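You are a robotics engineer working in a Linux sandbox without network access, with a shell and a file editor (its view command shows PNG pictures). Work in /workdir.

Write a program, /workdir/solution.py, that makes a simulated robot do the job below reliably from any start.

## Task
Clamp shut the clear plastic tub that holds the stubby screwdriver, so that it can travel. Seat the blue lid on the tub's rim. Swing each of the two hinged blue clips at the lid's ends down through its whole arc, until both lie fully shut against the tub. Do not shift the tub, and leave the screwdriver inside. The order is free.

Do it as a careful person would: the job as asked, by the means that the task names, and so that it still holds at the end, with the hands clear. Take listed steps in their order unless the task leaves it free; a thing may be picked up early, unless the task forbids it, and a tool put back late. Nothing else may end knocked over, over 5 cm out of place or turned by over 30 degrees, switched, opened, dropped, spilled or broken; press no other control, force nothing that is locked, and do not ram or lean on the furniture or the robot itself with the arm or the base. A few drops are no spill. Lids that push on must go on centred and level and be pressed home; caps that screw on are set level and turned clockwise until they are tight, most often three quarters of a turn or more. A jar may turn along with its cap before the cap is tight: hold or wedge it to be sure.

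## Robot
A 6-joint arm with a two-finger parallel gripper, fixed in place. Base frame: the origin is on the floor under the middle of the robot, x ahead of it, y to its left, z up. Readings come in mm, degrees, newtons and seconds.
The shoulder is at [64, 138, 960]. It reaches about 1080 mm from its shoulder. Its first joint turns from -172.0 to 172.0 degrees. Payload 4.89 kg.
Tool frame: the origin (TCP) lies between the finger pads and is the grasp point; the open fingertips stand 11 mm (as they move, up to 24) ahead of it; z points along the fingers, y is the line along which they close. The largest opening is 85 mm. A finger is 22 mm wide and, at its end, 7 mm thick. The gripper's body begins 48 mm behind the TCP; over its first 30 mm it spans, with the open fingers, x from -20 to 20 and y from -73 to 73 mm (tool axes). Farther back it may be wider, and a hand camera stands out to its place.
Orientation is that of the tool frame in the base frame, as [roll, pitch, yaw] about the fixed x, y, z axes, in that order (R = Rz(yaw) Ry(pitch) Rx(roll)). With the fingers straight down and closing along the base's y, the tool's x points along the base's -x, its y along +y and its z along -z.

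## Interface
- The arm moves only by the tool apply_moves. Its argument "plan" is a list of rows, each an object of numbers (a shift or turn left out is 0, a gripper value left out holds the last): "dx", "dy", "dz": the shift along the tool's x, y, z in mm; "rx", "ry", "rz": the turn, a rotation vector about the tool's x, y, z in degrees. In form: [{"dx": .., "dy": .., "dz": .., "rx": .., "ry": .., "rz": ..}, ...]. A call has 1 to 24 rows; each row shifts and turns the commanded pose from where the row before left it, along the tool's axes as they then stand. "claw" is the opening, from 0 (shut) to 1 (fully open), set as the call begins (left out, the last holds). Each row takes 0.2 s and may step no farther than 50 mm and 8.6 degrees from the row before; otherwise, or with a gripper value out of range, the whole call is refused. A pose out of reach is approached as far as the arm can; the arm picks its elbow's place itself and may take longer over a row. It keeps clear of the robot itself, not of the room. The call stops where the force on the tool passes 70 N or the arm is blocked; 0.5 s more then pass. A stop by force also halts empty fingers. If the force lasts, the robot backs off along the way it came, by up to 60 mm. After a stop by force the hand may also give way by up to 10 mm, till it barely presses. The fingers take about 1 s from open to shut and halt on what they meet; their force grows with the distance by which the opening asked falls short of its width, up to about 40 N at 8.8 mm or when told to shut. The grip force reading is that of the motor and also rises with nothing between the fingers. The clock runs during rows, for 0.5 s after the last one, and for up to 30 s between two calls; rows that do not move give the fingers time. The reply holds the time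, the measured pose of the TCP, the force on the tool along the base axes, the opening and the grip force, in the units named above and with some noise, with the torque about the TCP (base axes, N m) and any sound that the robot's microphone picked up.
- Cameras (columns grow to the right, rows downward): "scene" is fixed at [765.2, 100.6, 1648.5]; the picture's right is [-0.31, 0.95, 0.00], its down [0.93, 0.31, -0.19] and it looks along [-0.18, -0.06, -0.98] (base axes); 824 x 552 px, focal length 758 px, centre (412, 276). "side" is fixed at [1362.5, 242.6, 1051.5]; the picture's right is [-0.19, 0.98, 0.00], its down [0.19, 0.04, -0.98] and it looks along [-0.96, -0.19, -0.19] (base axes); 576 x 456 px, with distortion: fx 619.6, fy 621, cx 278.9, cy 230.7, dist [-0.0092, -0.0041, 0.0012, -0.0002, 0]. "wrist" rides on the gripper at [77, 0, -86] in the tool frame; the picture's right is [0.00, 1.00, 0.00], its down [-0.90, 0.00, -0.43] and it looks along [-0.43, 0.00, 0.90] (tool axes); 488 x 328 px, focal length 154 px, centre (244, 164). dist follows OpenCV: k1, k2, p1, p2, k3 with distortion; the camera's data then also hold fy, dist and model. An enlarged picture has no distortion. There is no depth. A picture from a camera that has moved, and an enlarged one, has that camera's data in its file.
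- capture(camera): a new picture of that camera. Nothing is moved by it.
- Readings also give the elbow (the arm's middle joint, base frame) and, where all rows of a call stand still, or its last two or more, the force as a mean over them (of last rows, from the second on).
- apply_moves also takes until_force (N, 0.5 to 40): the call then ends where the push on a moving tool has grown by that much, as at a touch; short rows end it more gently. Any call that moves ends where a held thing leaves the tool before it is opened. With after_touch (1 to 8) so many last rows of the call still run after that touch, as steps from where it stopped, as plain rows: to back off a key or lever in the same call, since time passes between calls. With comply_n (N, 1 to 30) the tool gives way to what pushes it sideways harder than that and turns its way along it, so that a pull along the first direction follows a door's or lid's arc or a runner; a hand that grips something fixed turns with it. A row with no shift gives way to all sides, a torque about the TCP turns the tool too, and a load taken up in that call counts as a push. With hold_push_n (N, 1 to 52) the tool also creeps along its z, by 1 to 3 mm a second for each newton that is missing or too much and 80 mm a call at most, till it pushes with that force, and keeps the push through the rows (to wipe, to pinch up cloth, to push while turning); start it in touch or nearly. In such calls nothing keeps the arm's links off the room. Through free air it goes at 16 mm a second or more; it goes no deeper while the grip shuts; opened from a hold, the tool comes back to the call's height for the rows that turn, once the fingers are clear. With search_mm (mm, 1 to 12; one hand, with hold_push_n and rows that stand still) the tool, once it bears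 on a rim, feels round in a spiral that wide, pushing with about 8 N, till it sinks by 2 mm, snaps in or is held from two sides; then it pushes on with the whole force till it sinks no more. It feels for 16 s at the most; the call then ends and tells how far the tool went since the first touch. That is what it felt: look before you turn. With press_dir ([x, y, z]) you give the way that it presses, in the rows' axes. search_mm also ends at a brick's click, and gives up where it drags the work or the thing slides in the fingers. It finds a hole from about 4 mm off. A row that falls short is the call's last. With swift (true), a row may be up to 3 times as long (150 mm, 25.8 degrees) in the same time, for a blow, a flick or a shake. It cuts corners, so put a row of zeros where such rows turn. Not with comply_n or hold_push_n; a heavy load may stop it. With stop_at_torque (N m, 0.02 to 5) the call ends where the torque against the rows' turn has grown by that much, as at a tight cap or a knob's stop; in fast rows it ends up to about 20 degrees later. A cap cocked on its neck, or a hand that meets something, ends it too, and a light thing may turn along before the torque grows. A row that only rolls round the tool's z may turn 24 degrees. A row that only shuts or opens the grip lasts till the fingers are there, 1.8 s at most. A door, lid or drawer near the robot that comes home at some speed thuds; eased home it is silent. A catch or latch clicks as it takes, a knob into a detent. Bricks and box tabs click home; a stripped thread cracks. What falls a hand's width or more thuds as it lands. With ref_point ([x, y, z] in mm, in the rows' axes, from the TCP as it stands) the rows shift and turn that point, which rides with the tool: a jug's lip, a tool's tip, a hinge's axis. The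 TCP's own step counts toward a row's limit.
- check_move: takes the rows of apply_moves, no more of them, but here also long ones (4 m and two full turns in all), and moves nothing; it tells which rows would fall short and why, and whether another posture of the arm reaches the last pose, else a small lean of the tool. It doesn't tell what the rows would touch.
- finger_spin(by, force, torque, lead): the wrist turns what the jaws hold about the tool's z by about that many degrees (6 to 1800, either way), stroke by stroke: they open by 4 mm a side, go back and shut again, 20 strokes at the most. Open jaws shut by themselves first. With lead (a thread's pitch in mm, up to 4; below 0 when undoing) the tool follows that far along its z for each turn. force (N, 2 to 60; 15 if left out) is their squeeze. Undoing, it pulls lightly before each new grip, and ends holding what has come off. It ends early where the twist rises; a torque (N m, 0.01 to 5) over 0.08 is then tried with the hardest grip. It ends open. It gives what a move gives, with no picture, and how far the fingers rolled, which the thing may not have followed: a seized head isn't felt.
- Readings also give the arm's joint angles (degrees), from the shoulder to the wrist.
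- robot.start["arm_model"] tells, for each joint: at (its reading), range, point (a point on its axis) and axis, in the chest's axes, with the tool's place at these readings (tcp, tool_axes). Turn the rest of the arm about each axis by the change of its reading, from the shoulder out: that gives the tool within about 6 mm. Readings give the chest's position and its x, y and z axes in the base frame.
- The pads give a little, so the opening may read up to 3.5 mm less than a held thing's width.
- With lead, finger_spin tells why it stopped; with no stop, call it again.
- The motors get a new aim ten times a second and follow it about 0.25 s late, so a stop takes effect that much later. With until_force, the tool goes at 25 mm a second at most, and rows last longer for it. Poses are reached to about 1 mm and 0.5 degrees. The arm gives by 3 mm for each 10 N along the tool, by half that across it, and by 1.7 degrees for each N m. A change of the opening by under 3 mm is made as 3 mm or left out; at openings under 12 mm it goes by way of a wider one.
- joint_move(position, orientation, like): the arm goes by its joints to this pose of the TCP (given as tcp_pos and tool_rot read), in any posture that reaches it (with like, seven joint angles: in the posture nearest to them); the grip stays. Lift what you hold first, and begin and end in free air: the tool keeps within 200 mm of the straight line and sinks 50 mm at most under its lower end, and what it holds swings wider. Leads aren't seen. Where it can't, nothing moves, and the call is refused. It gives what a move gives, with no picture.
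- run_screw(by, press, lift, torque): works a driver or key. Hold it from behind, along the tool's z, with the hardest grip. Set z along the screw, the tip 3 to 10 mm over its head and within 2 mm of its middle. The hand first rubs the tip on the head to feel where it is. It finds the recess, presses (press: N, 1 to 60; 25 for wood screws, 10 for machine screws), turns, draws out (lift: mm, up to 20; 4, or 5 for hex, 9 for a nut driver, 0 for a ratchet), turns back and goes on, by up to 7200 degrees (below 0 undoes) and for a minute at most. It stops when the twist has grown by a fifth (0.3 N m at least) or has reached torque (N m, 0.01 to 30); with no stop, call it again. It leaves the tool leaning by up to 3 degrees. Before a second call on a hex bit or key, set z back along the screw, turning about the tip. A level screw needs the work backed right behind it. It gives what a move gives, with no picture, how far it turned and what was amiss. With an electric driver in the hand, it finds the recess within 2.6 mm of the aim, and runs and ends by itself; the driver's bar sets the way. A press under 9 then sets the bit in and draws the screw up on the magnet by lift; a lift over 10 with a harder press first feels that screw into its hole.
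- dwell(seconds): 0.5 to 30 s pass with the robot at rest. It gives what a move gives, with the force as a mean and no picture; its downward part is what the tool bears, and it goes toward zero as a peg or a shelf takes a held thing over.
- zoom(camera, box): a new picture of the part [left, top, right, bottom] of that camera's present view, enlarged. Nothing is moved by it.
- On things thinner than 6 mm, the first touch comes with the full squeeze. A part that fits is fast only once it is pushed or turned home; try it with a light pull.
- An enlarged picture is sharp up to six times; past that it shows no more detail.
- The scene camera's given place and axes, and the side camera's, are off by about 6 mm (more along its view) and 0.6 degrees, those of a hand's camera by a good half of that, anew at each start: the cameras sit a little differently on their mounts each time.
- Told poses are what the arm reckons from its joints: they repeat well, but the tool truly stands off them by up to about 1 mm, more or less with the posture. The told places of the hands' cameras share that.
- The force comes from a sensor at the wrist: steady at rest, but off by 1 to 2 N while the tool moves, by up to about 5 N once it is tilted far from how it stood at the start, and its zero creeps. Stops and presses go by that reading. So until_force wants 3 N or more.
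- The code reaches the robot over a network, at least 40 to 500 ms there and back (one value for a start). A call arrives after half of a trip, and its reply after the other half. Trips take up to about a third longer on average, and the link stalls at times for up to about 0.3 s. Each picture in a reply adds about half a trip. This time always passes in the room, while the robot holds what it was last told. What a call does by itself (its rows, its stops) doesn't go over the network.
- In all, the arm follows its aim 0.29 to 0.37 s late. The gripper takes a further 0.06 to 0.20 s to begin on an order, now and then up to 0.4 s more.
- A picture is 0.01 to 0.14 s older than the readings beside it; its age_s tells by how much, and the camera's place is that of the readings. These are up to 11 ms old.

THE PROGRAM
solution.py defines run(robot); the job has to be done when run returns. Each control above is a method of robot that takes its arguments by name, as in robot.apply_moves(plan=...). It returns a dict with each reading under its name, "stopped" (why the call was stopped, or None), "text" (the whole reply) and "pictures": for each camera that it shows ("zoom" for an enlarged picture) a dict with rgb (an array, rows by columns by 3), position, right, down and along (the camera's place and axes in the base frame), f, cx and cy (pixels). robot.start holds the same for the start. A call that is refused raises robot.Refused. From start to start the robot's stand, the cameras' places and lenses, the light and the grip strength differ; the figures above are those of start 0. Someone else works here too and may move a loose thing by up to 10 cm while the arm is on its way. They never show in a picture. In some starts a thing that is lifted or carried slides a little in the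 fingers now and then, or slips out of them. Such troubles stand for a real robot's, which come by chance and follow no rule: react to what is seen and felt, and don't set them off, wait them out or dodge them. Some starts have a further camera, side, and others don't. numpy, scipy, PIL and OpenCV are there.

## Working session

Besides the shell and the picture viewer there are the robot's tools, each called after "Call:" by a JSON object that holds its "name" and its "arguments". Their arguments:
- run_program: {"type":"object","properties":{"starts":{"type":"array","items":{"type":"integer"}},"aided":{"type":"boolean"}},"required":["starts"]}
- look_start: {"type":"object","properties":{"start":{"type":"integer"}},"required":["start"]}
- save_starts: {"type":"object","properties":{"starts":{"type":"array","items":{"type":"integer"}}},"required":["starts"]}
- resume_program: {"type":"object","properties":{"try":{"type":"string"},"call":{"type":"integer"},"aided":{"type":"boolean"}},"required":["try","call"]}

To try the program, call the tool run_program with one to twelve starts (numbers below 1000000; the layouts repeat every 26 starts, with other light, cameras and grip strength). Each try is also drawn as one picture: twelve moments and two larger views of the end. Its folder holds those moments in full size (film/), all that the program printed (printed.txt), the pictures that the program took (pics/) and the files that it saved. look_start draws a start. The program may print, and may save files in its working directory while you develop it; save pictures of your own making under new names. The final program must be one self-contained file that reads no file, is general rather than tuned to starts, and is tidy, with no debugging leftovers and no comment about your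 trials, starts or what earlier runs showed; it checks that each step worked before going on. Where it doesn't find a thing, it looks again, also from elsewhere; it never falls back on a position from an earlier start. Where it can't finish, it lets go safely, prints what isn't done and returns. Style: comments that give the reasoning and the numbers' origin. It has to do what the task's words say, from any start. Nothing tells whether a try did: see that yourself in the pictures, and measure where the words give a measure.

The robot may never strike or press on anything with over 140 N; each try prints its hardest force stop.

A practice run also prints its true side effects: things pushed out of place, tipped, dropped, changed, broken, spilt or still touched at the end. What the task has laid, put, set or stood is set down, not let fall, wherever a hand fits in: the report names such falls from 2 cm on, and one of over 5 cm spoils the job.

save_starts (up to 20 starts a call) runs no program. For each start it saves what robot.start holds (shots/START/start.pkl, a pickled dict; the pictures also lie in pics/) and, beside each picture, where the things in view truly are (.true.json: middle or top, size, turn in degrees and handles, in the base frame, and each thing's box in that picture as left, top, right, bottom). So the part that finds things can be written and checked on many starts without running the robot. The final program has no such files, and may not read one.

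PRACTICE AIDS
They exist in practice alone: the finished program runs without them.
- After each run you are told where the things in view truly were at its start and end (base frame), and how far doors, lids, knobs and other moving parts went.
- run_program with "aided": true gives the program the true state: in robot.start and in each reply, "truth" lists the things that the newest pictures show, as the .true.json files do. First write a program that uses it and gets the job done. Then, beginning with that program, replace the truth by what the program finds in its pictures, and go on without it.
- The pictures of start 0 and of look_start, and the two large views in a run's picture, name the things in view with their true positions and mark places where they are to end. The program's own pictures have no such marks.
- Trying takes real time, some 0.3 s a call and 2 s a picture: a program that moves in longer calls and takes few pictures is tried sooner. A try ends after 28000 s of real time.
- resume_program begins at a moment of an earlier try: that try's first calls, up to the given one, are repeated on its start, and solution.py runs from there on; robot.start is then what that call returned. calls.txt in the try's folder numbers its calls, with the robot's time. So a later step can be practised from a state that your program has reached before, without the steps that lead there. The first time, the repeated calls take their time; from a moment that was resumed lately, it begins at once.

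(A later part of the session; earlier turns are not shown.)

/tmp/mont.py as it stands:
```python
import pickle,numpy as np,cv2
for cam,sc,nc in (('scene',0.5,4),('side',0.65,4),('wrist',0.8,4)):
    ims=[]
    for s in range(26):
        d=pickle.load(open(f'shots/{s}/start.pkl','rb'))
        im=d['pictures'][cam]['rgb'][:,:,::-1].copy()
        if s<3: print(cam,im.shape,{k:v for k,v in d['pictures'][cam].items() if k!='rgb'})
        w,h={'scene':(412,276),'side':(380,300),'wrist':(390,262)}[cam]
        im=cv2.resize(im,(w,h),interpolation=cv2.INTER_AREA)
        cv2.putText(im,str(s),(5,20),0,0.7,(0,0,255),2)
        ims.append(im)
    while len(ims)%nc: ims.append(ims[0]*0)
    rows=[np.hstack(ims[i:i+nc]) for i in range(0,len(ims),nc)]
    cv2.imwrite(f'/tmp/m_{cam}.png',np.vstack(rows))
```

View /workdir/runs/012_start2/film.png

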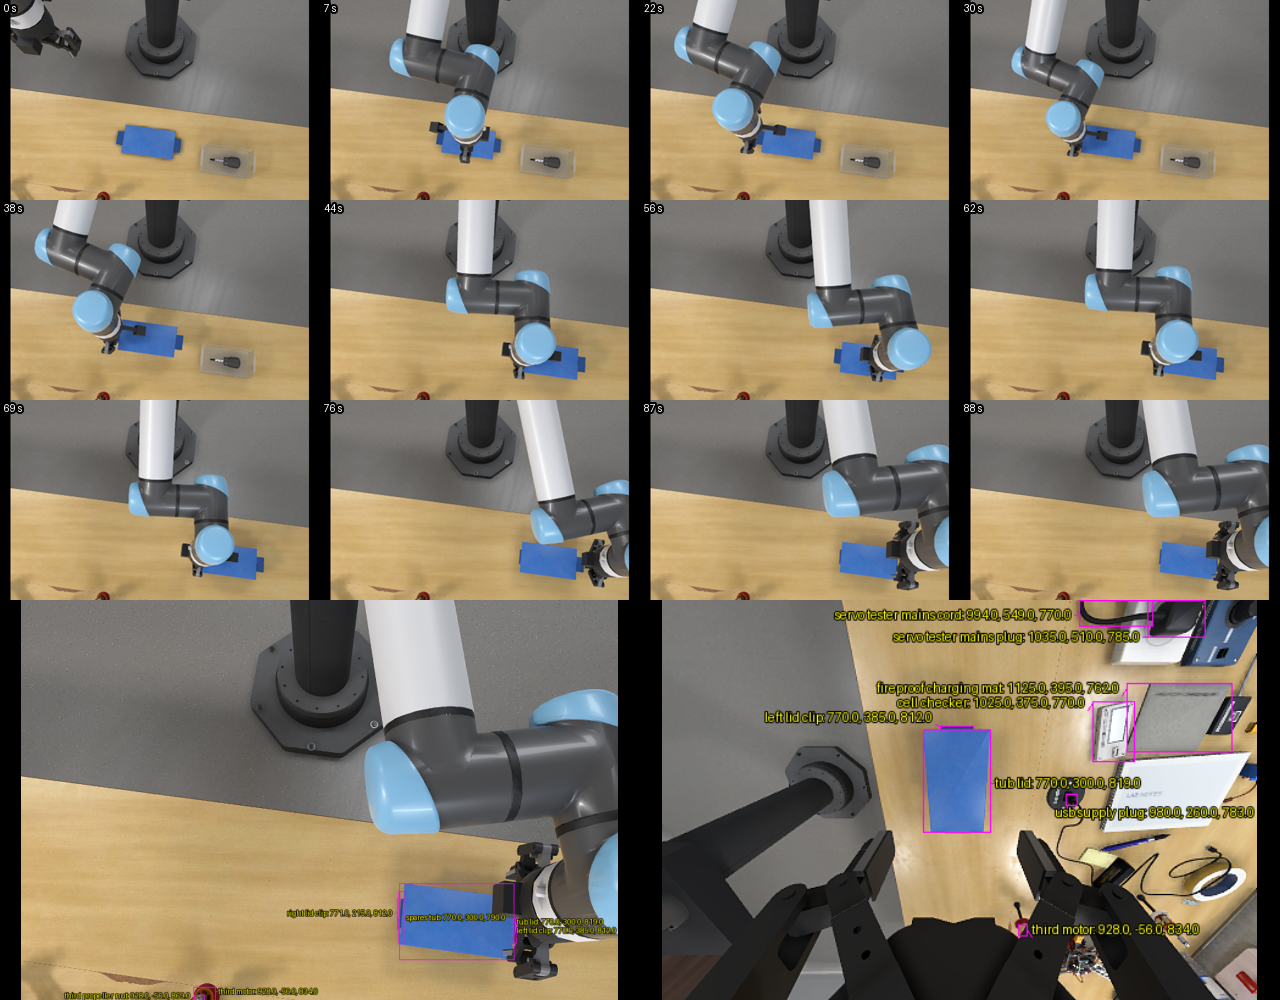

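Call:
{"name": "run_program", "arguments": {"starts": [3,4,5,6,7,8,9,10,11,12]}}

```text
start 3: the program ran to its end; ended at 107 s after 65 calls; force stops 0; side effects: none; picture: runs/013_start3/film.png
truly, at the start (base frame, mm): spares tub middle [770.0, 250.0, 790.0], turned -90.0 degrees; right lid clip middle [740.0, -95.0, 767.0], turned to 99.9 degrees (shut 0.0, open 100.0); left lid clip middle [740.0, 95.0, 767.0], turned to 99.9 degrees (shut 0.0, open 100.0); tub lid middle [740.0, 0.0, 763.0], turned -90.0 degrees; third propeller nut middle [928.0, -106.0, 869.0], turned -90.0 degrees; third motor middle [928.0, -106.0, 834.0], turned to 0.0 degrees (shut 0.0, open 360.0); stubby screwdriver middle [770.0, 250.0, 778.0], turned -90.0 degrees
truly, at the end (base frame, mm): spares tub middle [769.0, 250.0, 790.0], turned -90.0 degrees; right lid clip middle [769.0, 164.0, 812.0], turned to 0.1 degrees (shut 0.0, open 100.0); left lid clip middle [769.0, 334.0, 812.0], turned to 0.2 degrees (shut 0.0, open 100.0); tub lid middle [769.0, 249.0, 819.0], turned -90.0 degrees; stubby screwdriver middle [769.0, 250.0, 778.0], turned -90.0 degrees; usb supply plug middle [980.0, 210.0, 783.0], turned -90.0 degrees; cell checker middle [1025.0, 325.0, 770.0], turned -78.0 degrees; servo tester mains plug middle [1035.0, 460.0, 785.0], turned -90.0 degrees; servo tester mains cord middle [994.0, 499.0, 770.0]; third propeller nut middle [928.0, -106.0, 869.0], turned -90.0 degrees; fireproof charging mat middle [1125.0, 345.0, 762.0], turned -90.0 degrees; third motor middle [928.0, -106.0, 834.0], turned to 0.0 degrees (shut 0.0, open 360.0)
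truly, parts that move: right lid clip turns from 0 (shut) to 100 (open) degrees: 99.9 at the start, 0.1 to 100 on the way, 0.1 at the end; left lid clip turns from 0 (shut) to 100 (open) degrees: 99.9 at the start, 0.2 to 100 on the way, 0.2 at the end; third motor turns from 0 (shut) to 360 (open) degrees: 0 at the start, 0 to 0 on the way, 0 at the end; notebook cover turns from 0 (shut) to 180 (open) degrees: -0 at the start, -0 to -0 on the way, -0 at the end; top drawer unit drawer slides from 0 (shut) to 455 (open) mm: 0 at the start, 0 to 0 on the way, 0 at the end; servo tester knob turns from 0 (shut) to 180 (open) degrees: 90 at the start, 90 to 90 on the way, 90 at the end
Setback: the views of the lid disagree
The lid is seated and both clips are shut.

start 4: the program ran to its end; ended at 289 s after 166 calls; force stops 0; side effects: none; picture: runs/013_start4/film.png
truly, at the start (base frame, mm): spares tub middle [770.0, 350.0, 790.0], turned -90.0 degrees; right lid clip middle [740.0, 5.0, 767.0], turned to 99.9 degrees (shut 0.0, open 100.0); left lid clip middle [740.0, 195.0, 767.0], turned to 99.9 degrees (shut 0.0, open 100.0); tub lid middle [740.0, 100.0, 763.0], turned -90.0 degrees; third propeller nut middle [928.0, -6.0, 869.0], turned -90.0 degrees; third motor middle [928.0, -6.0, 834.0], turned to 0.0 degrees (shut 0.0, open 360.0)
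truly, at the end (base frame, mm): spares tub middle [771.0, 350.0, 790.0], turned -90.0 degrees; right lid clip middle [771.0, 264.0, 812.0], turned to 0.0 degrees (shut 0.0, open 100.0); left lid clip middle [771.0, 444.0, 823.0], turned to 100.0 degrees (shut 0.0, open 100.0); tub lid middle [771.0, 350.0, 819.0], turned -90.0 degrees; stubby screwdriver middle [771.0, 350.0, 778.0], turned -90.0 degrees; third propeller nut middle [928.0, -6.0, 869.0], turned -90.0 degrees; third motor middle [928.0, -6.0, 834.0], turned to 0.0 degrees (shut 0.0, open 360.0); usb supply plug middle [980.0, 310.0, 783.0], turned -90.0 degrees; yellow note pad middle [1091.0, 154.0, 763.0], turned 73.0 degrees; black battery lead middle [1084.0, 19.0, 803.0]; red battery lead middle [1090.0, 20.0, 809.0]; white battery balance plug middle [1061.0, 3.0, 763.0], turned -38.0 degrees; black balance wire middle [1086.0, 37.0, 765.0]; yellow battery power plug middle [1067.0, -41.0, 825.0], turned -6.0 degrees; blue balance wire middle [1088.0, 35.0, 765.0]; yellow balance wire middle [1090.0, 34.0, 765.0]
truly, parts that move: right lid clip turns from 0 (shut) to 100 (open) degrees: 99.9 at the start, 0 to 100 on the way, 0 at the end; left lid clip turns from 0 (shut) to 100 (open) degrees: 99.9 at the start, 99.9 to 100 on the way, 100 at the end; third motor turns from 0 (shut) to 360 (open) degrees: 0 at the start, 0 to 0 on the way, 0 at the end; notebook cover turns from 0 (shut) to 180 (open) degrees: -0 at the start, -0 to -0 on the way, -0 at the end; top drawer unit drawer slides from 0 (shut) to 455 (open) mm: 0 at the start, 0 to 0 on the way, 0 at the end
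Setback: the lid is no longer where it was seated
Setback: the lid is no longer where it was seated
Setback: the lid is no longer where it was seated
Setback: the lid is no longer where it was seated
Setback: the lid is no longer where it was seated
Setback: the lid is no longer where it was seated
Setback: the lid is no longer where it was seated
Setback: the lid is no longer where it was seated
Not done: shut the first clip, shut the second clip

start 5: the program ran to its end; ended at 259 s after 166 calls; force stops 0; side effects: none; picture: runs/013_start5/film.png
truly, at the start (base frame, mm): spares tub middle [770.0, 300.0, 790.0], turned -90.0 degrees; right lid clip middle [740.0, -45.0, 767.0], turned to 99.9 degrees (shut 0.0, open 100.0); left lid clip middle [740.0, 145.0, 767.0], turned to 99.9 degrees (shut 0.0, open 100.0); tub lid middle [740.0, 50.0, 763.0], turned -90.0 degrees; third propeller nut middle [928.0, -56.0, 869.0], turned -90.0 degrees
truly, at the end (base frame, mm): spares tub middle [771.0, 300.0, 790.0], turned -90.0 degrees; right lid clip middle [771.0, 214.0, 812.0], turned to 0.0 degrees (shut 0.0, open 100.0); left lid clip middle [772.0, 394.0, 823.0], turned to 100.0 degrees (shut 0.0, open 100.0); tub lid middle [771.0, 299.0, 819.0], turned -90.0 degrees; stubby screwdriver middle [771.0, 300.0, 778.0], turned -90.0 degrees; third propeller nut middle [928.0, -56.0, 869.0], turned -90.0 degrees; third motor middle [928.0, -56.0, 834.0], turned to 0.0 degrees (shut 0.0, open 360.0); usb supply plug middle [980.0, 260.0, 783.0], turned -90.0 degrees; yellow note pad middle [1091.0, 104.0, 763.0], turned 73.0 degrees; black battery lead middle [1084.0, -31.0, 803.0]; red battery lead middle [1090.0, -30.0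, 809.0]; black balance wire middle [1086.0, -13.0, 765.0]; yellow battery power plug middle [1067.0, -91.0, 825.0], turned -6.0 degrees; blue balance wire middle [1088.0, -15.0, 765.0]; yellow balance wire middle [1090.0, -16.0, 765.0]; red balance wire middle [1093.0, -17.0, 765.0]
truly, parts that move: right lid clip turns from 0 (shut) to 100 (open) degrees: 99.9 at the start, 0 to 100 on the way, 0 at the end; left lid clip turns from 0 (shut) to 100 (open) degrees: 99.9 at the start, 99.9 to 100 on the way, 100 at the end; third motor turns from 0 (shut) to 360 (open) degrees: 0 at the start, 0 to 0 on the way, 0 at the end; notebook cover turns from 0 (shut) to 180 (open) degrees: -0 at the start, -0 to -0 on the way, -0 at the end; top drawer unit drawer slides from 0 (shut) to 455 (open) mm: 0 at the start, 0 to 0 on the way, 0 at the end
Setback: the lid is no longer where it was seated
Setback: the lid is no longer where it was seated
Setback: the lid is no longer where it was seated
Setback: the lid is no longer where it was seated
Setback: the lid is no longer where it was seated
Setback: the lid is no longer where it was seated
Setback: the lid is no longer where it was seated
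Setback: the lid is no longer where it was seated
Not done: shut the first clip, shut the second clip

start 6: the program ran to its end; ended at 488 s after 228 calls; force stops 0; side effects: none; picture: runs/013_start6/film.png
truly, at the start (base frame, mm): spares tub middle [770.0, 250.0, 790.0], turned -90.0 degrees; right lid clip middle [740.0, -95.0, 767.0], turned to 99.9 degrees (shut 0.0, open 100.0); left lid clip middle [740.0, 95.0, 767.0], turned to 99.9 degrees (shut 0.0, open 100.0)
truly, at the end (base frame, mm): spares tub middle [771.0, 250.0, 790.0], turned -90.0 degrees; right lid clip middle [771.0, 164.0, 812.0], turned to 0.0 degrees (shut 0.0, open 100.0); left lid clip middle [770.0, 344.0, 823.0], turned to 100.0 degrees (shut 0.0, open 100.0); tub lid middle [771.0, 249.0, 819.0], turned -90.0 degrees; stubby screwdriver middle [771.0, 250.0, 778.0], turned -90.0 degrees; third propeller nut middle [928.0, -106.0, 869.0], turned -90.0 degrees; third motor middle [928.0, -106.0, 834.0], turned to 0.0 degrees (shut 0.0, open 360.0); usb supply plug middle [980.0, 210.0, 783.0], turned -90.0 degrees; black motor screw middle [1021.0, -83.0, 763.0], turned 145.0 degrees; yellow note pad middle [1091.0, 54.0, 763.0], turned 73.0 degrees; black battery lead middle [1084.0, -81.0, 803.0]; red battery lead middle [1090.0, -80.0, 809.0]; white battery balance plug middle [1061.0, -97.0, 763.0], turned -38.0 degrees; black balance wire middle [1086.0, -63.0, 765.0]; yellow battery power plug middle [1067.0, -141.0, 825.0], turned -6.0 degrees; blue balance wire middle [1088.0, -65.0, 765.0]
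truly, parts that move: right lid clip turns from 0 (shut) to 100 (open) degrees: 99.9 at the start, 0 to 100 on the way, 0 at the end; left lid clip turns from 0 (shut) to 100 (open) degrees: 99.9 at the start, 99.9 to 100 on the way, 100 at the end; third motor turns from 0 (shut) to 360 (open) degrees: 0 at the start, 0 to 0 on the way, 0 at the end; bench scale tare button slides from 0 (shut) to 2 (open) mm: -0 at the start, -0 to -0 on the way, -0 at the end; notebook cover turns from 0 (shut) to 180 (open) degrees: -0 at the start, -0 to -0 on the way, -0 at the end; top drawer unit drawer slides from 0 (shut) to 455 (open) mm: 0 at the start, 0 to 0 on the way, 0 at the end
Setback: the lid is no longer where it was seated
Setback: the lid is no longer where it was seated
Setback: the lid is no longer where it was seated
Setback: the lid is no longer where it was seated
Setback: the lid is no longer where it was seated
Setback: the lid is no longer where it was seated
Setback: the lid is no longer where it was seated
Setback: the lid is no longer where it was seated
Not done: shut the first clip, shut the second clip

start 7: the program ran to its end; ended at 131 s after 73 calls; force stops 0; side effects: none; picture: runs/013_start7/film.png
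truly, at the start (base frame, mm): spares tub middle [770.0, 350.0, 790.0], turned -90.0 degrees; right lid clip middle [740.0, 5.0, 767.0], turned to 99.9 degrees (shut 0.0, open 100.0); left lid clip middle [740.0, 195.0, 767.0], turned to 99.9 degrees (shut 0.0, open 100.0); tub lid middle [740.0, 100.0, 763.0], turned -90.0 degrees
truly, at the end (base frame, mm): spares tub middle [770.0, 350.0, 790.0], turned -90.0 degrees; right lid clip middle [770.0, 264.0, 812.0], turned to 0.1 degrees (shut 0.0, open 100.0); left lid clip middle [770.0, 434.0, 812.0], turned to 0.2 degrees (shut 0.0, open 100.0); tub lid middle [770.0, 349.0, 819.0], turned -90.0 degrees; stubby screwdriver middle [770.0, 350.0, 778.0], turned -90.0 degrees; usb supply plug middle [980.0, 310.0, 783.0], turned -90.0 degrees; cell checker middle [1025.0, 425.0, 770.0], turned -78.0 degrees; servo tester mains plug middle [1035.0, 560.0, 785.0], turned -90.0 degrees; servo tester mains cord middle [994.0, 599.0, 770.0]; third propeller nut middle [928.0, -5.0, 869.0], turned -90.0 degrees; fireproof charging mat middle [1125.0, 445.0, 762.0], turned -90.0 degrees; third motor middle [928.0, -5.0, 834.0], turned to 0.0 degrees (shut 0.0, open 360.0)
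truly, parts that move: right lid clip turns from 0 (shut) to 100 (open) degrees: 99.9 at the start, 0.1 to 100 on the way, 0.1 at the end; left lid clip turns from 0 (shut) to 100 (open) degrees: 99.9 at the start, 0.2 to 100 on the way, 0.2 at the end; third motor turns from 0 (shut) to 360 (open) degrees: 0 at the start, 0 to 0 on the way, 0 at the end; bench scale tare button slides from 0 (shut) to 2 (open) mm: -0 at the start, -0 to -0 on the way, -0 at the end; notebook cover turns from 0 (shut) to 180 (open) degrees: -0 at the start, -0 to -0 on the way, -0 at the end; top drawer unit drawer slides from 0 (shut) to 455 (open) mm: 0 at the start, 0 to 0 on the way, 0 at the end
Setback: stopped in row 7: the held thing left the tool; the commanded pose is now the measured one
The lid is seated and both clips are shut.

start 8: the program ran to its end; ended at 211 s after 116 calls; force stops 0; side effects: none; picture: runs/013_start8/film.png
truly, at the start (base frame, mm): spares tub middle [770.0, 300.0, 790.0], turned -90.0 degrees; right lid clip middle [740.0, -45.0, 767.0], turned to 99.9 degrees (shut 0.0, open 100.0); left lid clip middle [740.0, 145.0, 767.0], turned to 99.9 degrees (shut 0.0, open 100.0)
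truly, at the end (base frame, mm): spares tub middle [771.0, 300.0, 790.0], turned -90.0 degrees; right lid clip middle [771.0, 215.0, 812.0], turned to 0.0 degrees (shut 0.0, open 100.0); left lid clip middle [771.0, 385.0, 812.0], turned to 0.2 degrees (shut 0.0, open 100.0); tub lid middle [771.0, 300.0, 819.0], turned -90.0 degrees; stubby screwdriver middle [771.0, 300.0, 778.0], turned -90.0 degrees; usb supply plug middle [980.0, 260.0, 783.0], turned -90.0 degrees; cell checker middle [1025.0, 375.0, 770.0], turned -78.0 degrees; servo tester mains plug middle [1035.0, 510.0, 785.0], turned -90.0 degrees; servo tester mains cord middle [994.0, 549.0, 770.0]; third propeller nut middle [928.0, -55.0, 869.0], turned -90.0 degrees; fireproof charging mat middle [1125.0, 395.0, 762.0], turned -90.0 degrees; third motor middle [928.0, -55.0, 834.0], turned to 0.0 degrees (shut 0.0, open 360.0)
truly, parts that move: right lid clip turns from 0 (shut) to 100 (open) degrees: 99.9 at the start, 0 to 100 on the way, 0 at the end; left lid clip turns from 0 (shut) to 100 (open) degrees: 99.9 at the start, 0.2 to 100 on the way, 0.2 at the end; third motor turns from 0 (shut) to 360 (open) degrees: 0 at the start, 0 to 0 on the way, 0 at the end; notebook cover turns from 0 (shut) to 180 (open) degrees: -0 at the start, -0 to -0 on the way, -0 at the end; top drawer unit drawer slides from 0 (shut) to 455 (open) mm: 0 at the start, 0 to 0 on the way, 0 at the end
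Setback: the lid is no longer where it was seated
Setback: the lid is no longer where it was seated
Setback: the lid is no longer where it was seated
The lid is seated and both clips are shut.

start 9: the program ran to its end; ended at 86 s after 53 calls; force stops 0; side effects: none; picture: runs/013_start9/film.png
truly, at the start (base frame, mm): spares tub middle [770.0, 250.0, 790.0], turned -90.0 degrees; right lid clip middle [740.0, -95.0, 767.0], turned to 99.9 degrees (shut 0.0, open 100.0); left lid clip middle [740.0, 95.0, 767.0], turned to 99.9 degrees (shut 0.0, open 100.0); tub lid middle [740.0, 0.0, 763.0], turned -90.0 degrees; third propeller nut middle [928.0, -105.0, 869.0], turned -90.0 degrees
truly, at the end (base frame, mm): spares tub middle [770.0, 250.0, 790.0], turned -90.0 degrees; right lid clip middle [769.0, 164.0, 812.0], turned to 0.1 degrees (shut 0.0, open 100.0); left lid clip middle [771.0, 334.0, 812.0], turned to 0.2 degrees (shut 0.0, open 100.0); tub lid middle [770.0, 249.0, 819.0], turned -90.0 degrees; stubby screwdriver middle [770.0, 250.0, 778.0], turned -90.0 degrees; usb supply plug middle [980.0, 210.0, 783.0], turned -90.0 degrees; cell checker middle [1025.0, 325.0, 770.0], turned -78.0 degrees; servo tester mains plug middle [1035.0, 460.0, 785.0], turned -90.0 degrees; servo tester mains cord middle [994.0, 499.0, 770.0]; fireproof charging mat middle [1125.0, 345.0, 762.0], turned -90.0 degrees; third motor middle [928.0, -105.0, 834.0], turned to 0.0 degrees (shut 0.0, open 360.0)
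truly, parts that move: right lid clip turns from 0 (shut) to 100 (open) degrees: 99.9 at the start, 0.1 to 100 on the way, 0.1 at the end; left lid clip turns from 0 (shut) to 100 (open) degrees: 99.9 at the start, 0.2 to 100 on the way, 0.2 at the end; third motor turns from 0 (shut) to 360 (open) degrees: 0 at the start, 0 to 0 on the way, 0 at the end; notebook cover turns from 0 (shut) to 180 (open) degrees: -0 at the start, -0 to -0 on the way, -0 at the end; top drawer unit drawer slides from 0 (shut) to 455 (open) mm: 0 at the start, 0 to 0 on the way, 0 at the end
The lid is seated and both clips are shut.

start 10: the program ran to its end; ended at 348 s after 197 calls; force stops 0; side effects: none; picture: runs/013_start10/film.png
truly, at the start (base frame, mm): spares tub middle [770.0, 350.0, 790.0], turned -90.0 degrees; right lid clip middle [740.0, 5.0, 767.0], turned to 99.9 degrees (shut 0.0, open 100.0); left lid clip middle [740.0, 195.0, 767.0], turned to 99.9 degrees (shut 0.0, open 100.0)
truly, at the end (base frame, mm): spares tub middle [771.0, 350.0, 790.0], turned -90.0 degrees; right lid clip middle [770.0, 265.0, 812.0], turned to 0.0 degrees (shut 0.0, open 100.0); left lid clip middle [770.0, 445.0, 823.0], turned to 100.0 degrees (shut 0.0, open 100.0); tub lid middle [770.0, 350.0, 819.0], turned -90.0 degrees; stubby screwdriver middle [771.0, 350.0, 778.0], turned -90.0 degrees; third propeller nut middle [928.0, -6.0, 869.0], turned -90.0 degrees; third motor middle [928.0, -6.0, 834.0], turned to 0.0 degrees (shut 0.0, open 360.0); usb supply plug middle [980.0, 310.0, 783.0], turned -90.0 degrees; black motor screw middle [1021.0, 17.0, 763.0], turned 145.0 degrees; yellow note pad middle [1091.0, 154.0, 763.0],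 turned 73.0 degrees; black battery lead middle [1084.0, 19.0, 803.0]; red battery lead middle [1090.0, 20.0, 809.0]; white battery balance plug middle [1061.0, 3.0, 763.0], turned -38.0 degrees; black balance wire middle [1086.0, 37.0, 765.0]; yellow battery power plug middle [1067.0, -41.0, 825.0], turned -6.0 degrees; blue balance wire middle [1088.0, 35.0, 765.0]
truly, parts that move: right lid clip turns from 0 (shut) to 100 (open) degrees: 99.9 at the start, 0 to 100 on the way, 0 at the end; left lid clip turns from 0 (shut) to 100 (open) degrees: 99.9 at the start, 99.9 to 100 on the way, 100 at the end; third motor turns from 0 (shut) to 360 (open) degrees: 0 at the start, 0 to 0 on the way, 0 at the end; bench scale tare button slides from 0 (shut) to 2 (open) mm: -0 at the start, -0 to -0 on the way, -0 at the end; notebook cover turns from 0 (shut) to 180 (open) degrees: -0 at the start, -0 to -0 on the way, -0 at the end; fourth motor turns from 0 (shut) to 360 (open) degrees: 0 at the start, 0 to 0 on the way, 0 at the end; top drawer unit drawer slides from 0 (shut) to 455 (open) mm: 0 at the start, 0 to 0 on the way, 0 at the end
Setback: stopped in row 9: the held thing left the tool; the commanded pose is now the measured one
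Setback: the lid is no longer where it was seated
Setback: the lid is no longer where it was seated
Setback: the lid is no longer where it was seated
Setback: the lid is no longer where it was seated
Setback: the lid is no longer where it was seated
Setback: the lid is no longer where it was seated
Setback: the lid is no longer where it was seated
Not done: shut the first clip, shut the second clip

start 11: the program ran to its end; ended at 362 s after 201 calls; force stops 0; side effects: none; picture: runs/013_start11/film.png
truly, at the start (base frame, mm): spares tub middle [770.0, 300.0, 790.0], turned -90.0 degrees; right lid clip middle [740.0, -45.0, 767.0], turned to 99.9 degrees (shut 0.0, open 100.0); left lid clip middle [740.0, 145.0, 767.0], turned to 99.9 degrees (shut 0.0, open 100.0)
truly, at the end (base frame, mm): spares tub middle [771.0, 299.0, 790.0], turned -90.0 degrees; right lid clip middle [771.0, 214.0, 812.0], turned to 0.0 degrees (shut 0.0, open 100.0); left lid clip middle [771.0, 394.0, 823.0], turned to 100.0 degrees (shut 0.0, open 100.0); tub lid middle [771.0, 299.0, 819.0], turned -90.0 degrees; stubby screwdriver middle [771.0, 299.0, 778.0], turned -90.0 degrees; third propeller nut middle [928.0, -56.0, 869.0], turned -90.0 degrees; third motor middle [928.0, -56.0, 834.0], turned to 0.0 degrees (shut 0.0, open 360.0); usb supply plug middle [980.0, 260.0, 783.0], turned -90.0 degrees; yellow note pad middle [1091.0, 104.0, 763.0], turned 73.0 degrees; black battery lead middle [1084.0, -31.0, 803.0]; red battery lead middle [1090.0, -30.0, 809.0]; black balance wire middle [1086.0, -13.0, 765.0]; blue balance wire middle [1088.0, -15.0, 765.0]; yellow balance wire middle [1090.0, -16.0, 765.0]; red balance wire middle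 [1093.0, -17.0, 765.0]; cell checker middle [1025.0, 375.0, 770.0], turned -78.0 degrees
truly, parts that move: right lid clip turns from 0 (shut) to 100 (open) degrees: 99.9 at the start, 0 to 100 on the way, 0 at the end; left lid clip turns from 0 (shut) to 100 (open) degrees: 99.9 at the start, 99.9 to 100 on the way, 100 at the end; third motor turns from 0 (shut) to 360 (open) degrees: 0 at the start, 0 to 0 on the way, 0 at the end; bench scale tare button slides from 0 (shut) to 2 (open) mm: -0 at the start, -0 to -0 on the way, -0 at the end; notebook cover turns from 0 (shut) to 180 (open) degrees: -0 at the start, -0 to -0 on the way, -0 at the end; fourth motor turns from 0 (shut) to 360 (open) degrees: 0 at the start, 0 to 0 on the way, 0 at the end; top drawer unit drawer slides from 0 (shut) to 455 (open) mm: 0 at the start, 0 to 0 on the way, 0 at the end
Setback: the lid is no longer where it was seated
Setback: the lid is no longer where it was seated
Setback: the lid is no longer where it was seated
Setback: the lid is no longer where it was seated
Setback: the lid is no longer where it was seated
Setback: the lid is no longer where it was seated
Setback: the lid is no longer where it was seated
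Setback: the lid is no longer where it was seated
Not done: shut the first clip, shut the second clip

start 12: the program ran to its end; ended at 315 s after 184 calls; force stops 0; side effects: none; picture: runs/013_start12/film.png
truly, at the start (base frame, mm): spares tub middle [770.0, 250.0, 790.0], turned -90.0 degrees; right lid clip middle [740.0, -95.0, 767.0], turned to 99.9 degrees (shut 0.0, open 100.0); left lid clip middle [740.0, 95.0, 767.0], turned to 99.9 degrees (shut 0.0, open 100.0); tub lid middle [740.0, 0.0, 763.0], turned -90.0 degrees; stubby screwdriver middle [770.0, 250.0, 778.0], turned -90.0 degrees
truly, at the end (base frame, mm): spares tub middle [771.0, 249.0, 790.0], turned -90.0 degrees; right lid clip middle [771.0, 164.0, 812.0], turned to 0.0 degrees (shut 0.0, open 100.0); left lid clip middle [771.0, 344.0, 823.0], turned to 100.0 degrees (shut 0.0, open 100.0); tub lid middle [771.0, 249.0, 819.0], turned -90.0 degrees; stubby screwdriver middle [771.0, 249.0, 778.0], turned -90.0 degrees; third propeller nut middle [928.0, -106.0, 869.0], turned -90.0 degrees; third motor middle [928.0, -106.0, 834.0], turned to 0.0 degrees (shut 0.0, open 360.0); usb supply plug middle [980.0, 210.0, 783.0], turned -90.0 degrees; yellow note pad middle [1091.0, 54.0, 763.0], turned 73.0 degrees; black battery lead middle [1084.0, -81.0, 803.0]; red battery lead middle [1090.0, -80.0, 809.0]; black balance wire middle [1086.0, -63.0, 765.0]; yellow battery power plug middle [1067.0, -141.0, 825.0], turned -6.0 degrees; blue balance wire middle [1088.0, -65.0, 765.0]; yellow balance wire middle [1090.0, -66.0, 765.0]; red balance wire middle [1093.0, -67.0, 765.0]
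truly, parts that move: right lid clip turns from 0 (shut) to 100 (open) degrees: 99.9 at the start, 0 to 100 on the way, 0 at the end; left lid clip turns from 0 (shut) to 100 (open) degrees: 99.9 at the start, 99.9 to 100 on the way, 100 at the end; third motor turns from 0 (shut) to 360 (open) degrees: 0 at the start, 0 to 0 on the way, 0 at the end; notebook cover turns from 0 (shut) to 180 (open) degrees: -0 at the start, -0 to -0 on the way, -0 at the end; top drawer unit drawer slides from 0 (shut) to 455 (open) mm: 0 at the start, 0 to 0 on the way, 0 at the end
Setback: stopped in row 7: the held thing left the tool; the commanded pose is now the measured one
Setback: stopped in row 8: the held thing left the tool; the commanded pose is now the measured one
Setback: the lid is no longer where it was seated
Setback: the lid is no longer where it was seated
Setback: the lid is no longer where it was seated
Setback: the lid is no longer where it was seated
Setback: the lid is no longer where it was seated
Setback: the lid is no longer where it was seated
Not done: shut the first clip, shut the second clip
```

```bash
cd /workdir; for s in 3 4 5 6 7 8 9 10 11 12; do echo "== $s"; grep -B1 -E "clip_angle|attempt SETBACK" runs/013_start$s/trace.txt | grep -v '^--' | cut -c1-110 | head -12; done; ls runs/013_start4/pics | head -40; cat runs/013_start4/calls.txt | head -60 | cut -c1-150
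```

```text
== 3
fit_mount [-2.  -6.2 -0.8 -0.7  0.3  0.1] [739.7  -0.8 763.3   0.    0.   89.8] 0.62
attempt SETBACK the views of the lid disagree
fit_outline [769.3 248.7 822.9   0.    0.  -89.7] 0.70
clip_angle -1.00
fit_outline [768.2 248.7 822.9   0.    0.   90. ] 1.00
clip_angle -3.00
== 4
fit_outline [771.  350.7 822.7   0.    0.  -89.9] 0.67
attempt SETBACK the lid is no longer where it was seated
fit_outline [771.2 350.9 822.7   0.    0.  -89.9] 0.67
attempt SETBACK the lid is no longer where it was seated
fit_outline [771.3 350.9 822.7   0.    0.  -89.9] 0.67
attempt SETBACK the lid is no longer where it was seated
fit_outline [771.2 351.  822.7   0.    0.  -89.9] 0.67
attempt SETBACK the lid is no longer where it was seated
fit_outline [771.5 351.  822.7   0.    0.  -89.9] 0.67
attempt SETBACK the lid is no longer where it was seated
fit_outline [771.4 350.9 822.7   0.    0.  -89.9] 0.67
attempt SETBACK the lid is no longer where it was seated
== 5
fit_outline [770.6 298.8 822.7   0.    0.  -90.2] 0.30
attempt SETBACK the lid is no longer where it was seated
fit_outline [770.7 299.  822.7   0.    0.  -90.2] 0.60
attempt SETBACK the lid is no longer where it was seated
fit_outline [770.7 299.3 822.7   0.    0.  -90.2] 0.60
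attempt SETBACK the lid is no longer where it was seated
fit_outline [770.9 298.9 822.7   0.    0.  -90.2] 0.60
attempt SETBACK the lid is no longer where it was seated
fit_outline [770.9 299.2 822.7   0.    0.  -90.2] 0.60
attempt SETBACK the lid is no longer where it was seated
fit_outline [770.8 298.6 822.7   0.    0.  -90.2] 0.07
attempt SETBACK the lid is no longer where it was seated
== 6
fit_outline [771.9 249.  823.2   0.    0.  -90. ] 0.60
attempt SETBACK the lid is no longer where it was seated
fit_outline [771.6 249.2 823.2   0.    0.  -90. ] 0.50
attempt SETBACK the lid is no longer where it was seated
fit_outline [771.9 249.  823.2   0.    0.  -90. ] 0.50
attempt SETBACK the lid is no longer where it was seated
fit_outline [771.9 248.9 823.2   0.    0.  -90. ] 0.60
attempt SETBACK the lid is no longer where it was seated
fit_outline [772.2 249.1 823.2   0.    0.  -90. ] 0.60
attempt SETBACK the lid is no longer where it was seated
fit_outline [772.1 249.3 823.2   0.    0.  -90. ] 0.57
attempt SETBACK the lid is no longer where it was seated
== 7
seat_lid SETBACK stopped in row 7: the held thing left the tool; the commanded pose is now the measured one
attempt SETBACK stopped in row 7: the held thing left the tool; the commanded pose is now the measured one
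fit_outline [771.3 349.8 821.9   0.    0.  -90.2] 0.73
clip_angle -1.00
fit_outline [770.6 349.4 821.9   0.    0.   89.7] 1.00
clip_angle -3.00
== 8
fit_outline [768.6 300.3 822.9   0.    0.  -90.1] 0.67
attempt SETBACK the lid is no longer where it was seated
fit_outline [768.7 300.1 822.9   0.    0.  -90.2] 0.67
attempt SETBACK the lid is no longer where it was seated
fit_outline [768.7 300.2 822.9   0.    0.  -90.1] 0.67
attempt SETBACK the lid is no longer where it was seated
fit_outline [768.9 300.1 822.9   0.    0.  -90.2] 0.70
clip_angle -1.00
fit_outline [769.9 300.2 822.9   0.    0.   90.3] 1.00
clip_angle -2.00
== 9
fit_outline [769.  249.9 822.1   0.    0.  -90.1] 0.73
clip_angle 0.00
fit_outline [768.9 249.8 822.1   0.    0.   89.7] 1.00
clip_angle -4.00
== 10
seat_lid SETBACK stopped in row 9: the held thing left the tool; the commanded pose is now the measured one
attempt SETBACK stopped in row 9: the held thing left the tool; the commanded pose is now the measured one
fit_outline [769.2 349.5 821.9   0.    0.  -90. ] 0.60
attempt SETBACK the lid is no longer where it was seated
fit_outline [769.2 349.3 821.9   0.    0.  -90. ] 0.67
attempt SETBACK the lid is no longer where it was seated
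fit_outline [769.2 349.6 821.9   0.    0.  -90. ] 0.60
attempt SETBACK the lid is no longer where it was seated
fit_outline [769.5 349.4 821.9   0.    0.  -90. ] 0.67
attempt SETBACK the lid is no longer where it was seated
fit_outline [769.7 349.6 821.9   0.    0.  -90. ] 0.67
attempt SETBACK the lid is no longer where it was seated
== 11
fit_outline [771.  298.7 823.2   0.    0.  -90. ] 0.53
attempt SETBACK the lid is no longer where it was seated
fit_outline [771.  299.  823.2   0.    0.  -90. ] 0.53
attempt SETBACK the lid is no longer where it was seated
fit_outline [770.6 299.1 823.2   0.    0.  -90. ] 0.53
attempt SETBACK the lid is no longer where it was seated
fit_outline [771.1 298.6 823.2   0.    0.  -90. ] 0.53
attempt SETBACK the lid is no longer where it was seated
fit_outline [771.2 299.1 823.2   0.    0.  -90. ] 0.53
attempt SETBACK the lid is no longer where it was seated
fit_outline [771.4 299.  823.2   0.    0.  -90. ] 0.53
attempt SETBACK the lid is no longer where it was seated
== 12
seat_lid SETBACK stopped in row 7: the held thing left the tool; the commanded pose is now the measured one
attempt SETBACK stopped in row 7: the held thing left the tool; the commanded pose is now the measured one
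seat_lid SETBACK stopped in row 8: the held thing left the tool; the commanded pose is now the measured one
attempt SETBACK stopped in row 8: the held thing left the tool; the commanded pose is now the measured one
fit_outline [770.7 248.8 822.5   0.    0.  -90. ] 0.60
attempt SETBACK the lid is no longer where it was seated
fit_outline [770.7 248.8 822.5   0.    0.  -90. ] 0.60
attempt SETBACK the lid is no longer where it was seated
fit_outline [771.1 248.4 822.5   0.    0.  -90. ] 0.60
attempt SETBACK the lid is no longer where it was seated
fit_outline [770.7 248.7 822.5   0.    0.  -89.9] 0.60
attempt SETBACK the lid is no longer where it was seated
000_scene.json
000_scene.png
000_side.json
000_side.png
000_wrist.json
000_wrist.png
001_zoom.json
001_zoom.png
003_zoom.json
003_zoom.png
006_zoom.json
006_zoom.png
008_zoom.json
008_zoom.png
011_zoom.json
011_zoom.png
013_zoom.json
013_zoom.png
017_zoom.json
017_zoom.png
022_zoom.json
022_zoom.png
026_zoom.json
026_zoom.png
028_zoom.json
028_zoom.png
031_zoom.json
031_zoom.png
033_zoom.json
033_zoom.png
035_zoom.json
035_zoom.png
038_zoom.json
038_zoom.png
043_zoom.json
043_zoom.png
055_zoom.json
055_zoom.png
059_zoom.json
059_zoom.png
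1 0.3 s zoom
2 4.8 s apply_moves
3 5.0 s zoom
4 7.0 s apply_moves
5 7.3 s zoom
6 11.7 s apply_moves
7 11.9 s zoom
8 16.3 s apply_moves
9 16.6 s zoom
10 20.2 s apply_moves
11 20.4 s zoom
12 23.9 s apply_moves
13 27.6 s apply_moves
14 27.8 s zoom
15 32.1 s apply_moves
16 34.2 s apply_moves
17 35.5 s apply_moves
18 35.8 s zoom
19 37.0 s apply_moves
20 39.3 s apply_moves
21 39.5 s zoom
22 42.6 s apply_moves
23 42.8 s zoom
24 47.6 s apply_moves
25 47.9 s zoom
26 49.5 s apply_moves
27 49.8 s zoom
28 51.2 s apply_moves
29 51.5 s zoom
30 54.7 s apply_moves
31 54.9 s zoom
32 56.5 s apply_moves
33 58.2 s apply_moves
34 60.2 s apply_moves
35 60.5 s zoom
36 63.0 s apply_moves
37 66.4 s apply_moves
38 67.7 s apply_moves
39 69.5 s apply_moves
40 71.0 s apply_moves
41 75.9 s apply_moves
42 77.2 s apply_moves
43 78.4 s apply_moves
44 80.0 s apply_moves
45 80.2 s zoom
46 81.9 s apply_moves
47 83.2 s apply_moves
48 83.4 s zoom
49 86.8 s apply_moves
50 87.0 s zoom
51 89.2 s apply_moves
52 89.4 s zoom
53 91.9 s apply_moves
54 95.3 s apply_moves
55 96.5 s apply_moves
56 98.4 s apply_moves
57 100.1 s apply_moves
58 105.0 s apply_moves
59 106.2 s apply_moves
60 107.5 s apply_moves
```

```bash
cd /workdir; cat dev/mont.py; for s in 3 4 5 6 7 9 11; do ls runs/013_start$s/pics | grep png | tr '\n' ' '; echo; done; grep -c . runs/013_start5/calls.txt; sed -n 36,50p runs/013_start5/calls.txt; sed -n 1,20p runs/013_start3/trace.txt | cut -c1-150
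```

```text
import sys,cv2,numpy as np
out=sys.argv[1]; nc=int(sys.argv[2]); W=int(sys.argv[3]); ims=[]
for f in sys.argv[4:]:
    im=cv2.imread(f); H=int(W*0.7)
    s=min(W/im.shape[1],H/im.shape[0])
    im=cv2.resize(im,None,fx=s,fy=s,interpolation=cv2.INTER_AREA if s<1 else cv2.INTER_CUBIC)
    c=np.zeros((H,W,3),np.uint8); c[:min(H,im.shape[0]),:min(W,im.shape[1])]=im[:H,:W]
    cv2.putText(c,'/'.join(f.split('/')[-3:]),(4,14),0,0.45,(0,0,255),1); ims.append(c)
while len(ims)%nc: ims.append(ims[0]*0)
cv2.imwrite(out,np.vstack([np.hstack(ims[i:i+nc]) for i in range(0,len(ims),nc)]))
000_scene.png 000_side.png 000_wrist.png 001_zoom.png 003_zoom.png 006_zoom.png 008_zoom.png 011_zoom.png 012_zoom.png 014_zoom.png 018_zoom.png 021_zoom.png 023_zoom.png 026_zoom.png 028_zoom.png 032_zoom.png 037_zoom.png 041_zoom.png 043_zoom.png 046_zoom.png 048_zoom.png 050_zoom.png 053_zoom.png 057_zoom.png 070_zoom.png 079_zoom.png 
000_scene.png 000_side.png 000_wrist.png 001_zoom.png 003_zoom.png 006_zoom.png 008_zoom.png 011_zoom.png 013_zoom.png 017_zoom.png 022_zoom.png 026_zoom.png 028_zoom.png 031_zoom.png 033_zoom.png 035_zoom.png 038_zoom.png 043_zoom.png 055_zoom.png 059_zoom.png 061_zoom.png 064_zoom.png 076_zoom.png 080_zoom.png 082_zoom.png 085_zoom.png 097_zoom.png 101_zoom.png 103_zoom.png 105_zoom.png 118_zoom.png 121_zoom.png 123_zoom.png 126_zoom.png 138_zoom.png 141_zoom.png 143_zoom.png 145_zoom.png 157_zoom.png 160_zoom.png 162_zoom.png 165_zoom.png 176_zoom.png 179_zoom.png 181_zoom.png 184_zoom.png 195_zoom.png 
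000_scene.png 000_side.png 000_wrist.png 001_zoom.png 003_zoom.png 006_zoom.png 008_zoom.png 011_zoom.png 013_zoom.png 017_zoom.png 022_zoom.png 026_zoom.png 028_zoom.png 031_zoom.png 033_zoom.png 035_zoom.png 038_zoom.png 042_zoom.png 055_zoom.png 059_zoom.png 061_zoom.png 064_zoom.png 076_zoom.png 080_zoom.png 082_zoom.png 085_zoom.png 097_zoom.png 101_zoom.png 103_zoom.png 105_zoom.png 118_zoom.png 121_zoom.png 123_zoom.png 126_zoom.png 138_zoom.png 141_zoom.png 143_zoom.png 145_zoom.png 157_zoom.png 160_zoom.png 162_zoom.png 165_zoom.png 176_zoom.png 179_zoom.png 181_zoom.png 183_zoom.png 195_zoom.png 
000_scene.png 000_side.png 000_wrist.png 001_zoom.png 004_zoom.png 006_zoom.png 009_zoom.png 012_zoom.png 014_zoom.png 018_zoom.png 023_zoom.png 027_zoom.png 030_zoom.png 033_zoom.png 035_zoom.png 037_zoom.png 040_zoom.png 043_zoom.png 045_zoom.png 048_zoom.png 053_zoom.png 066_zoom.png 070_zoom.png 073_zoom.png 075_zoom.png 077_zoom.png 080_zoom.png 084_zoom.png 086_zoom.png 098_zoom.png 102_zoom.png 104_zoom.png 107_zoom.png 108_zoom.png 110_zoom.png 114_zoom.png 116_zoom.png 128_zoom.png 131_zoom.png 134_zoom.png 136_zoom.png 137_zoom.png 140_zoom.png 143_zoom.png 145_zoom.png 157_zoom.png 160_zoom.png 162_zoom.png 165_zoom.png 166_zoom.png 168_zoom.png 172_zoom.png 174_zoom.png 185_zoom.png 188_zoom.png 190_zoom.png 193_zoom.png 194_zoom.png 196_zoom.png 199_zoom.png 202_zoom.png 213_zoom.png 216_zoom.png 218_zoom.png 220_zoom.png 221_zoom.png 224_zoom.png 227_zoom.png 229_zoom.png 240_zoom.png 243_zoom.png 246_zoom.png 248_zoom.png 249_zoom.png 251_zoom.png 254_zoom.png 257_zoom.png 267_zoom.png 
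000_scene.png 000_side.png 000_wrist.png 001_zoom.png 003_zoom.png 006_zoom.png 009_zoom.png 011_zoom.png 014_zoom.png 018_zoom.png 023_zoom.png 027_zoom.png 029_zoom.png 034_zoom.png 037_zoom.png 039_zoom.png 041_zoom.png 044_zoom.png 048_zoom.png 052_zoom.png 054_zoom.png 057_zoom.png 059_zoom.png 061_zoom.png 064_zoom.png 069_zoom.png 081_zoom.png 090_zoom.png 
000_scene.png 000_side.png 000_wrist.png 001_zoom.png 003_zoom.png 006_zoom.png 008_zoom.png 011_zoom.png 013_zoom.png 017_zoom.png 022_zoom.png 026_zoom.png 028_zoom.png 031_zoom.png 033_zoom.png 035_zoom.png 038_zoom.png 042_zoom.png 055_zoom.png 064_zoom.png 
000_scene.png 000_side.png 000_wrist.png 001_zoom.png 004_zoom.png 006_zoom.png 009_zoom.png 011_zoom.png 014_zoom.png 018_zoom.png 023_zoom.png 026_zoom.png 029_zoom.png 031_zoom.png 034_zoom.png 036_zoom.png 039_zoom.png 044_zoom.png 056_zoom.png 060_zoom.png 063_zoom.png 065_zoom.png 066_zoom.png 070_zoom.png 072_zoom.png 084_zoom.png 088_zoom.png 090_zoom.png 093_zoom.png 094_zoom.png 097_zoom.png 099_zoom.png 111_zoom.png 114_zoom.png 117_zoom.png 119_zoom.png 120_zoom.png 123_zoom.png 125_zoom.png 136_zoom.png 140_zoom.png 142_zoom.png 145_zoom.png 146_zoom.png 148_zoom.png 150_zoom.png 162_zoom.png 165_zoom.png 167_zoom.png 170_zoom.png 171_zoom.png 173_zoom.png 175_zoom.png 186_zoom.png 190_zoom.png 192_zoom.png 194_zoom.png 195_zoom.png 198_zoom.png 200_zoom.png 211_zoom.png 214_zoom.png 216_zoom.png 218_zoom.png 219_zoom.png 222_zoom.png 224_zoom.png 235_zoom.png 
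166
36 56.1 s apply_moves
37 59.5 s apply_moves
38 60.6 s apply_moves
39 62.3 s apply_moves
40 63.8 s apply_moves
41 68.8 s apply_moves
42 69.9 s apply_moves
43 71.0 s apply_moves
44 72.3 s apply_moves
45 72.4 s zoom
46 73.8 s apply_moves
47 74.9 s apply_moves
48 75.0 s zoom
49 78.0 s apply_moves
50 78.1 s zoom
fit_outline [743.   -2.6 768.    0.6   0.8  90. ] 0.88
   move 4.3 [ 742.7   -2.8 1008.    -0.1    0.2   90.1] F [-0.2, 0.2, -0.2] 85.1  
fit_outline [738.9   1.4 764.4  -0.1   0.2  89.8] 1.00
   move 6.2 [738.5   2.1 889.3   0.    0.2  90.1] F [-0.5, 0.7, 0.4] 85.1  
fit_outline [738.7   2.3 764.4  -0.2   0.3  89.8] 1.00
   move 10.4 [739.    1.8 889.3   0.   -0.1   0. ] F [-0.1, 0.5, -0.2] 85.1  
   move 14.6 [738.9   1.7 889.4   0.   -0.1 -90.1] F [0.2, 0.3, 0.2] 85.1  
fit_mount [-2.  -6.2 -0.8 -0.7  0.3  0.1] [739.7  -0.8 763.3   0.    0.   89.8] 0.62
attempt SETBACK the views of the lid disagree
fit_outline [ 575.9  107.6 1222.6   -0.4  -15.8   96.3] 0.12
fit_outline [1118.5 -787.3  149.5   17.7   15.2  -10. ] 0.44
fit_outline [ 619.3   41.7 1106.   -12.4  -48.9  115.1] 0.19
fit_outline [1111.3 -798.4  123.5   19.   -24.6   -2.7] 0.24
fit_outline [ 467.2   99.6 1453.8   33.3  -48.1  112.3] 0.00
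fit_outline [1136.1 -797.7  133.    10.   -37.5   23.4] 0.19
fit_outline [ 606.7   46.7 1123.6   35.6   53.9   67.2] 0.00
fit_outline [1122.5 -798.9  129.7   19.4    9.3   -8.4] 0.46
fit_outline [ 479.7   48.4 1353.  -141.8  -63.4  137.3] 0.00
fit_outline [1123.8 -791.   143.4   17.    16.1   -9.7] 0.44
   move 18.2 [ 738.4    1.6 1064.5    0.    -0.1  -90. ] F [0.0, -0.3, -0.1] 85.1  
```

```bash
cd /workdir; R=runs/013_start; python3 dev/mont.py /tmp/m.png 3 600 ${R}4/pics/055_zoom.png ${R}5/pics/055_zoom.png ${R}6/pics/066_zoom.png ${R}11/pics/056_zoom.png ${R}9/pics/055_zoom.png ${R}9/pics/064_zoom.png ${R}3/pics/006_zoom.png ${R}3/pics/008_zoom.png ${R}3/pics/011_zoom.png; cat ${R}5/pics/055_zoom.json
```

```text
{"position": [770.1, 197.8, 978.4], "right": [1.0, 0.0012, 0.0013], "down": [0.0005, -0.9011, 0.4337], "along": [0.0017, -0.4337, -0.9011], "f": 424.5, "cx": 237.1, "cy": 452.0, "age_s": 0.123}
```

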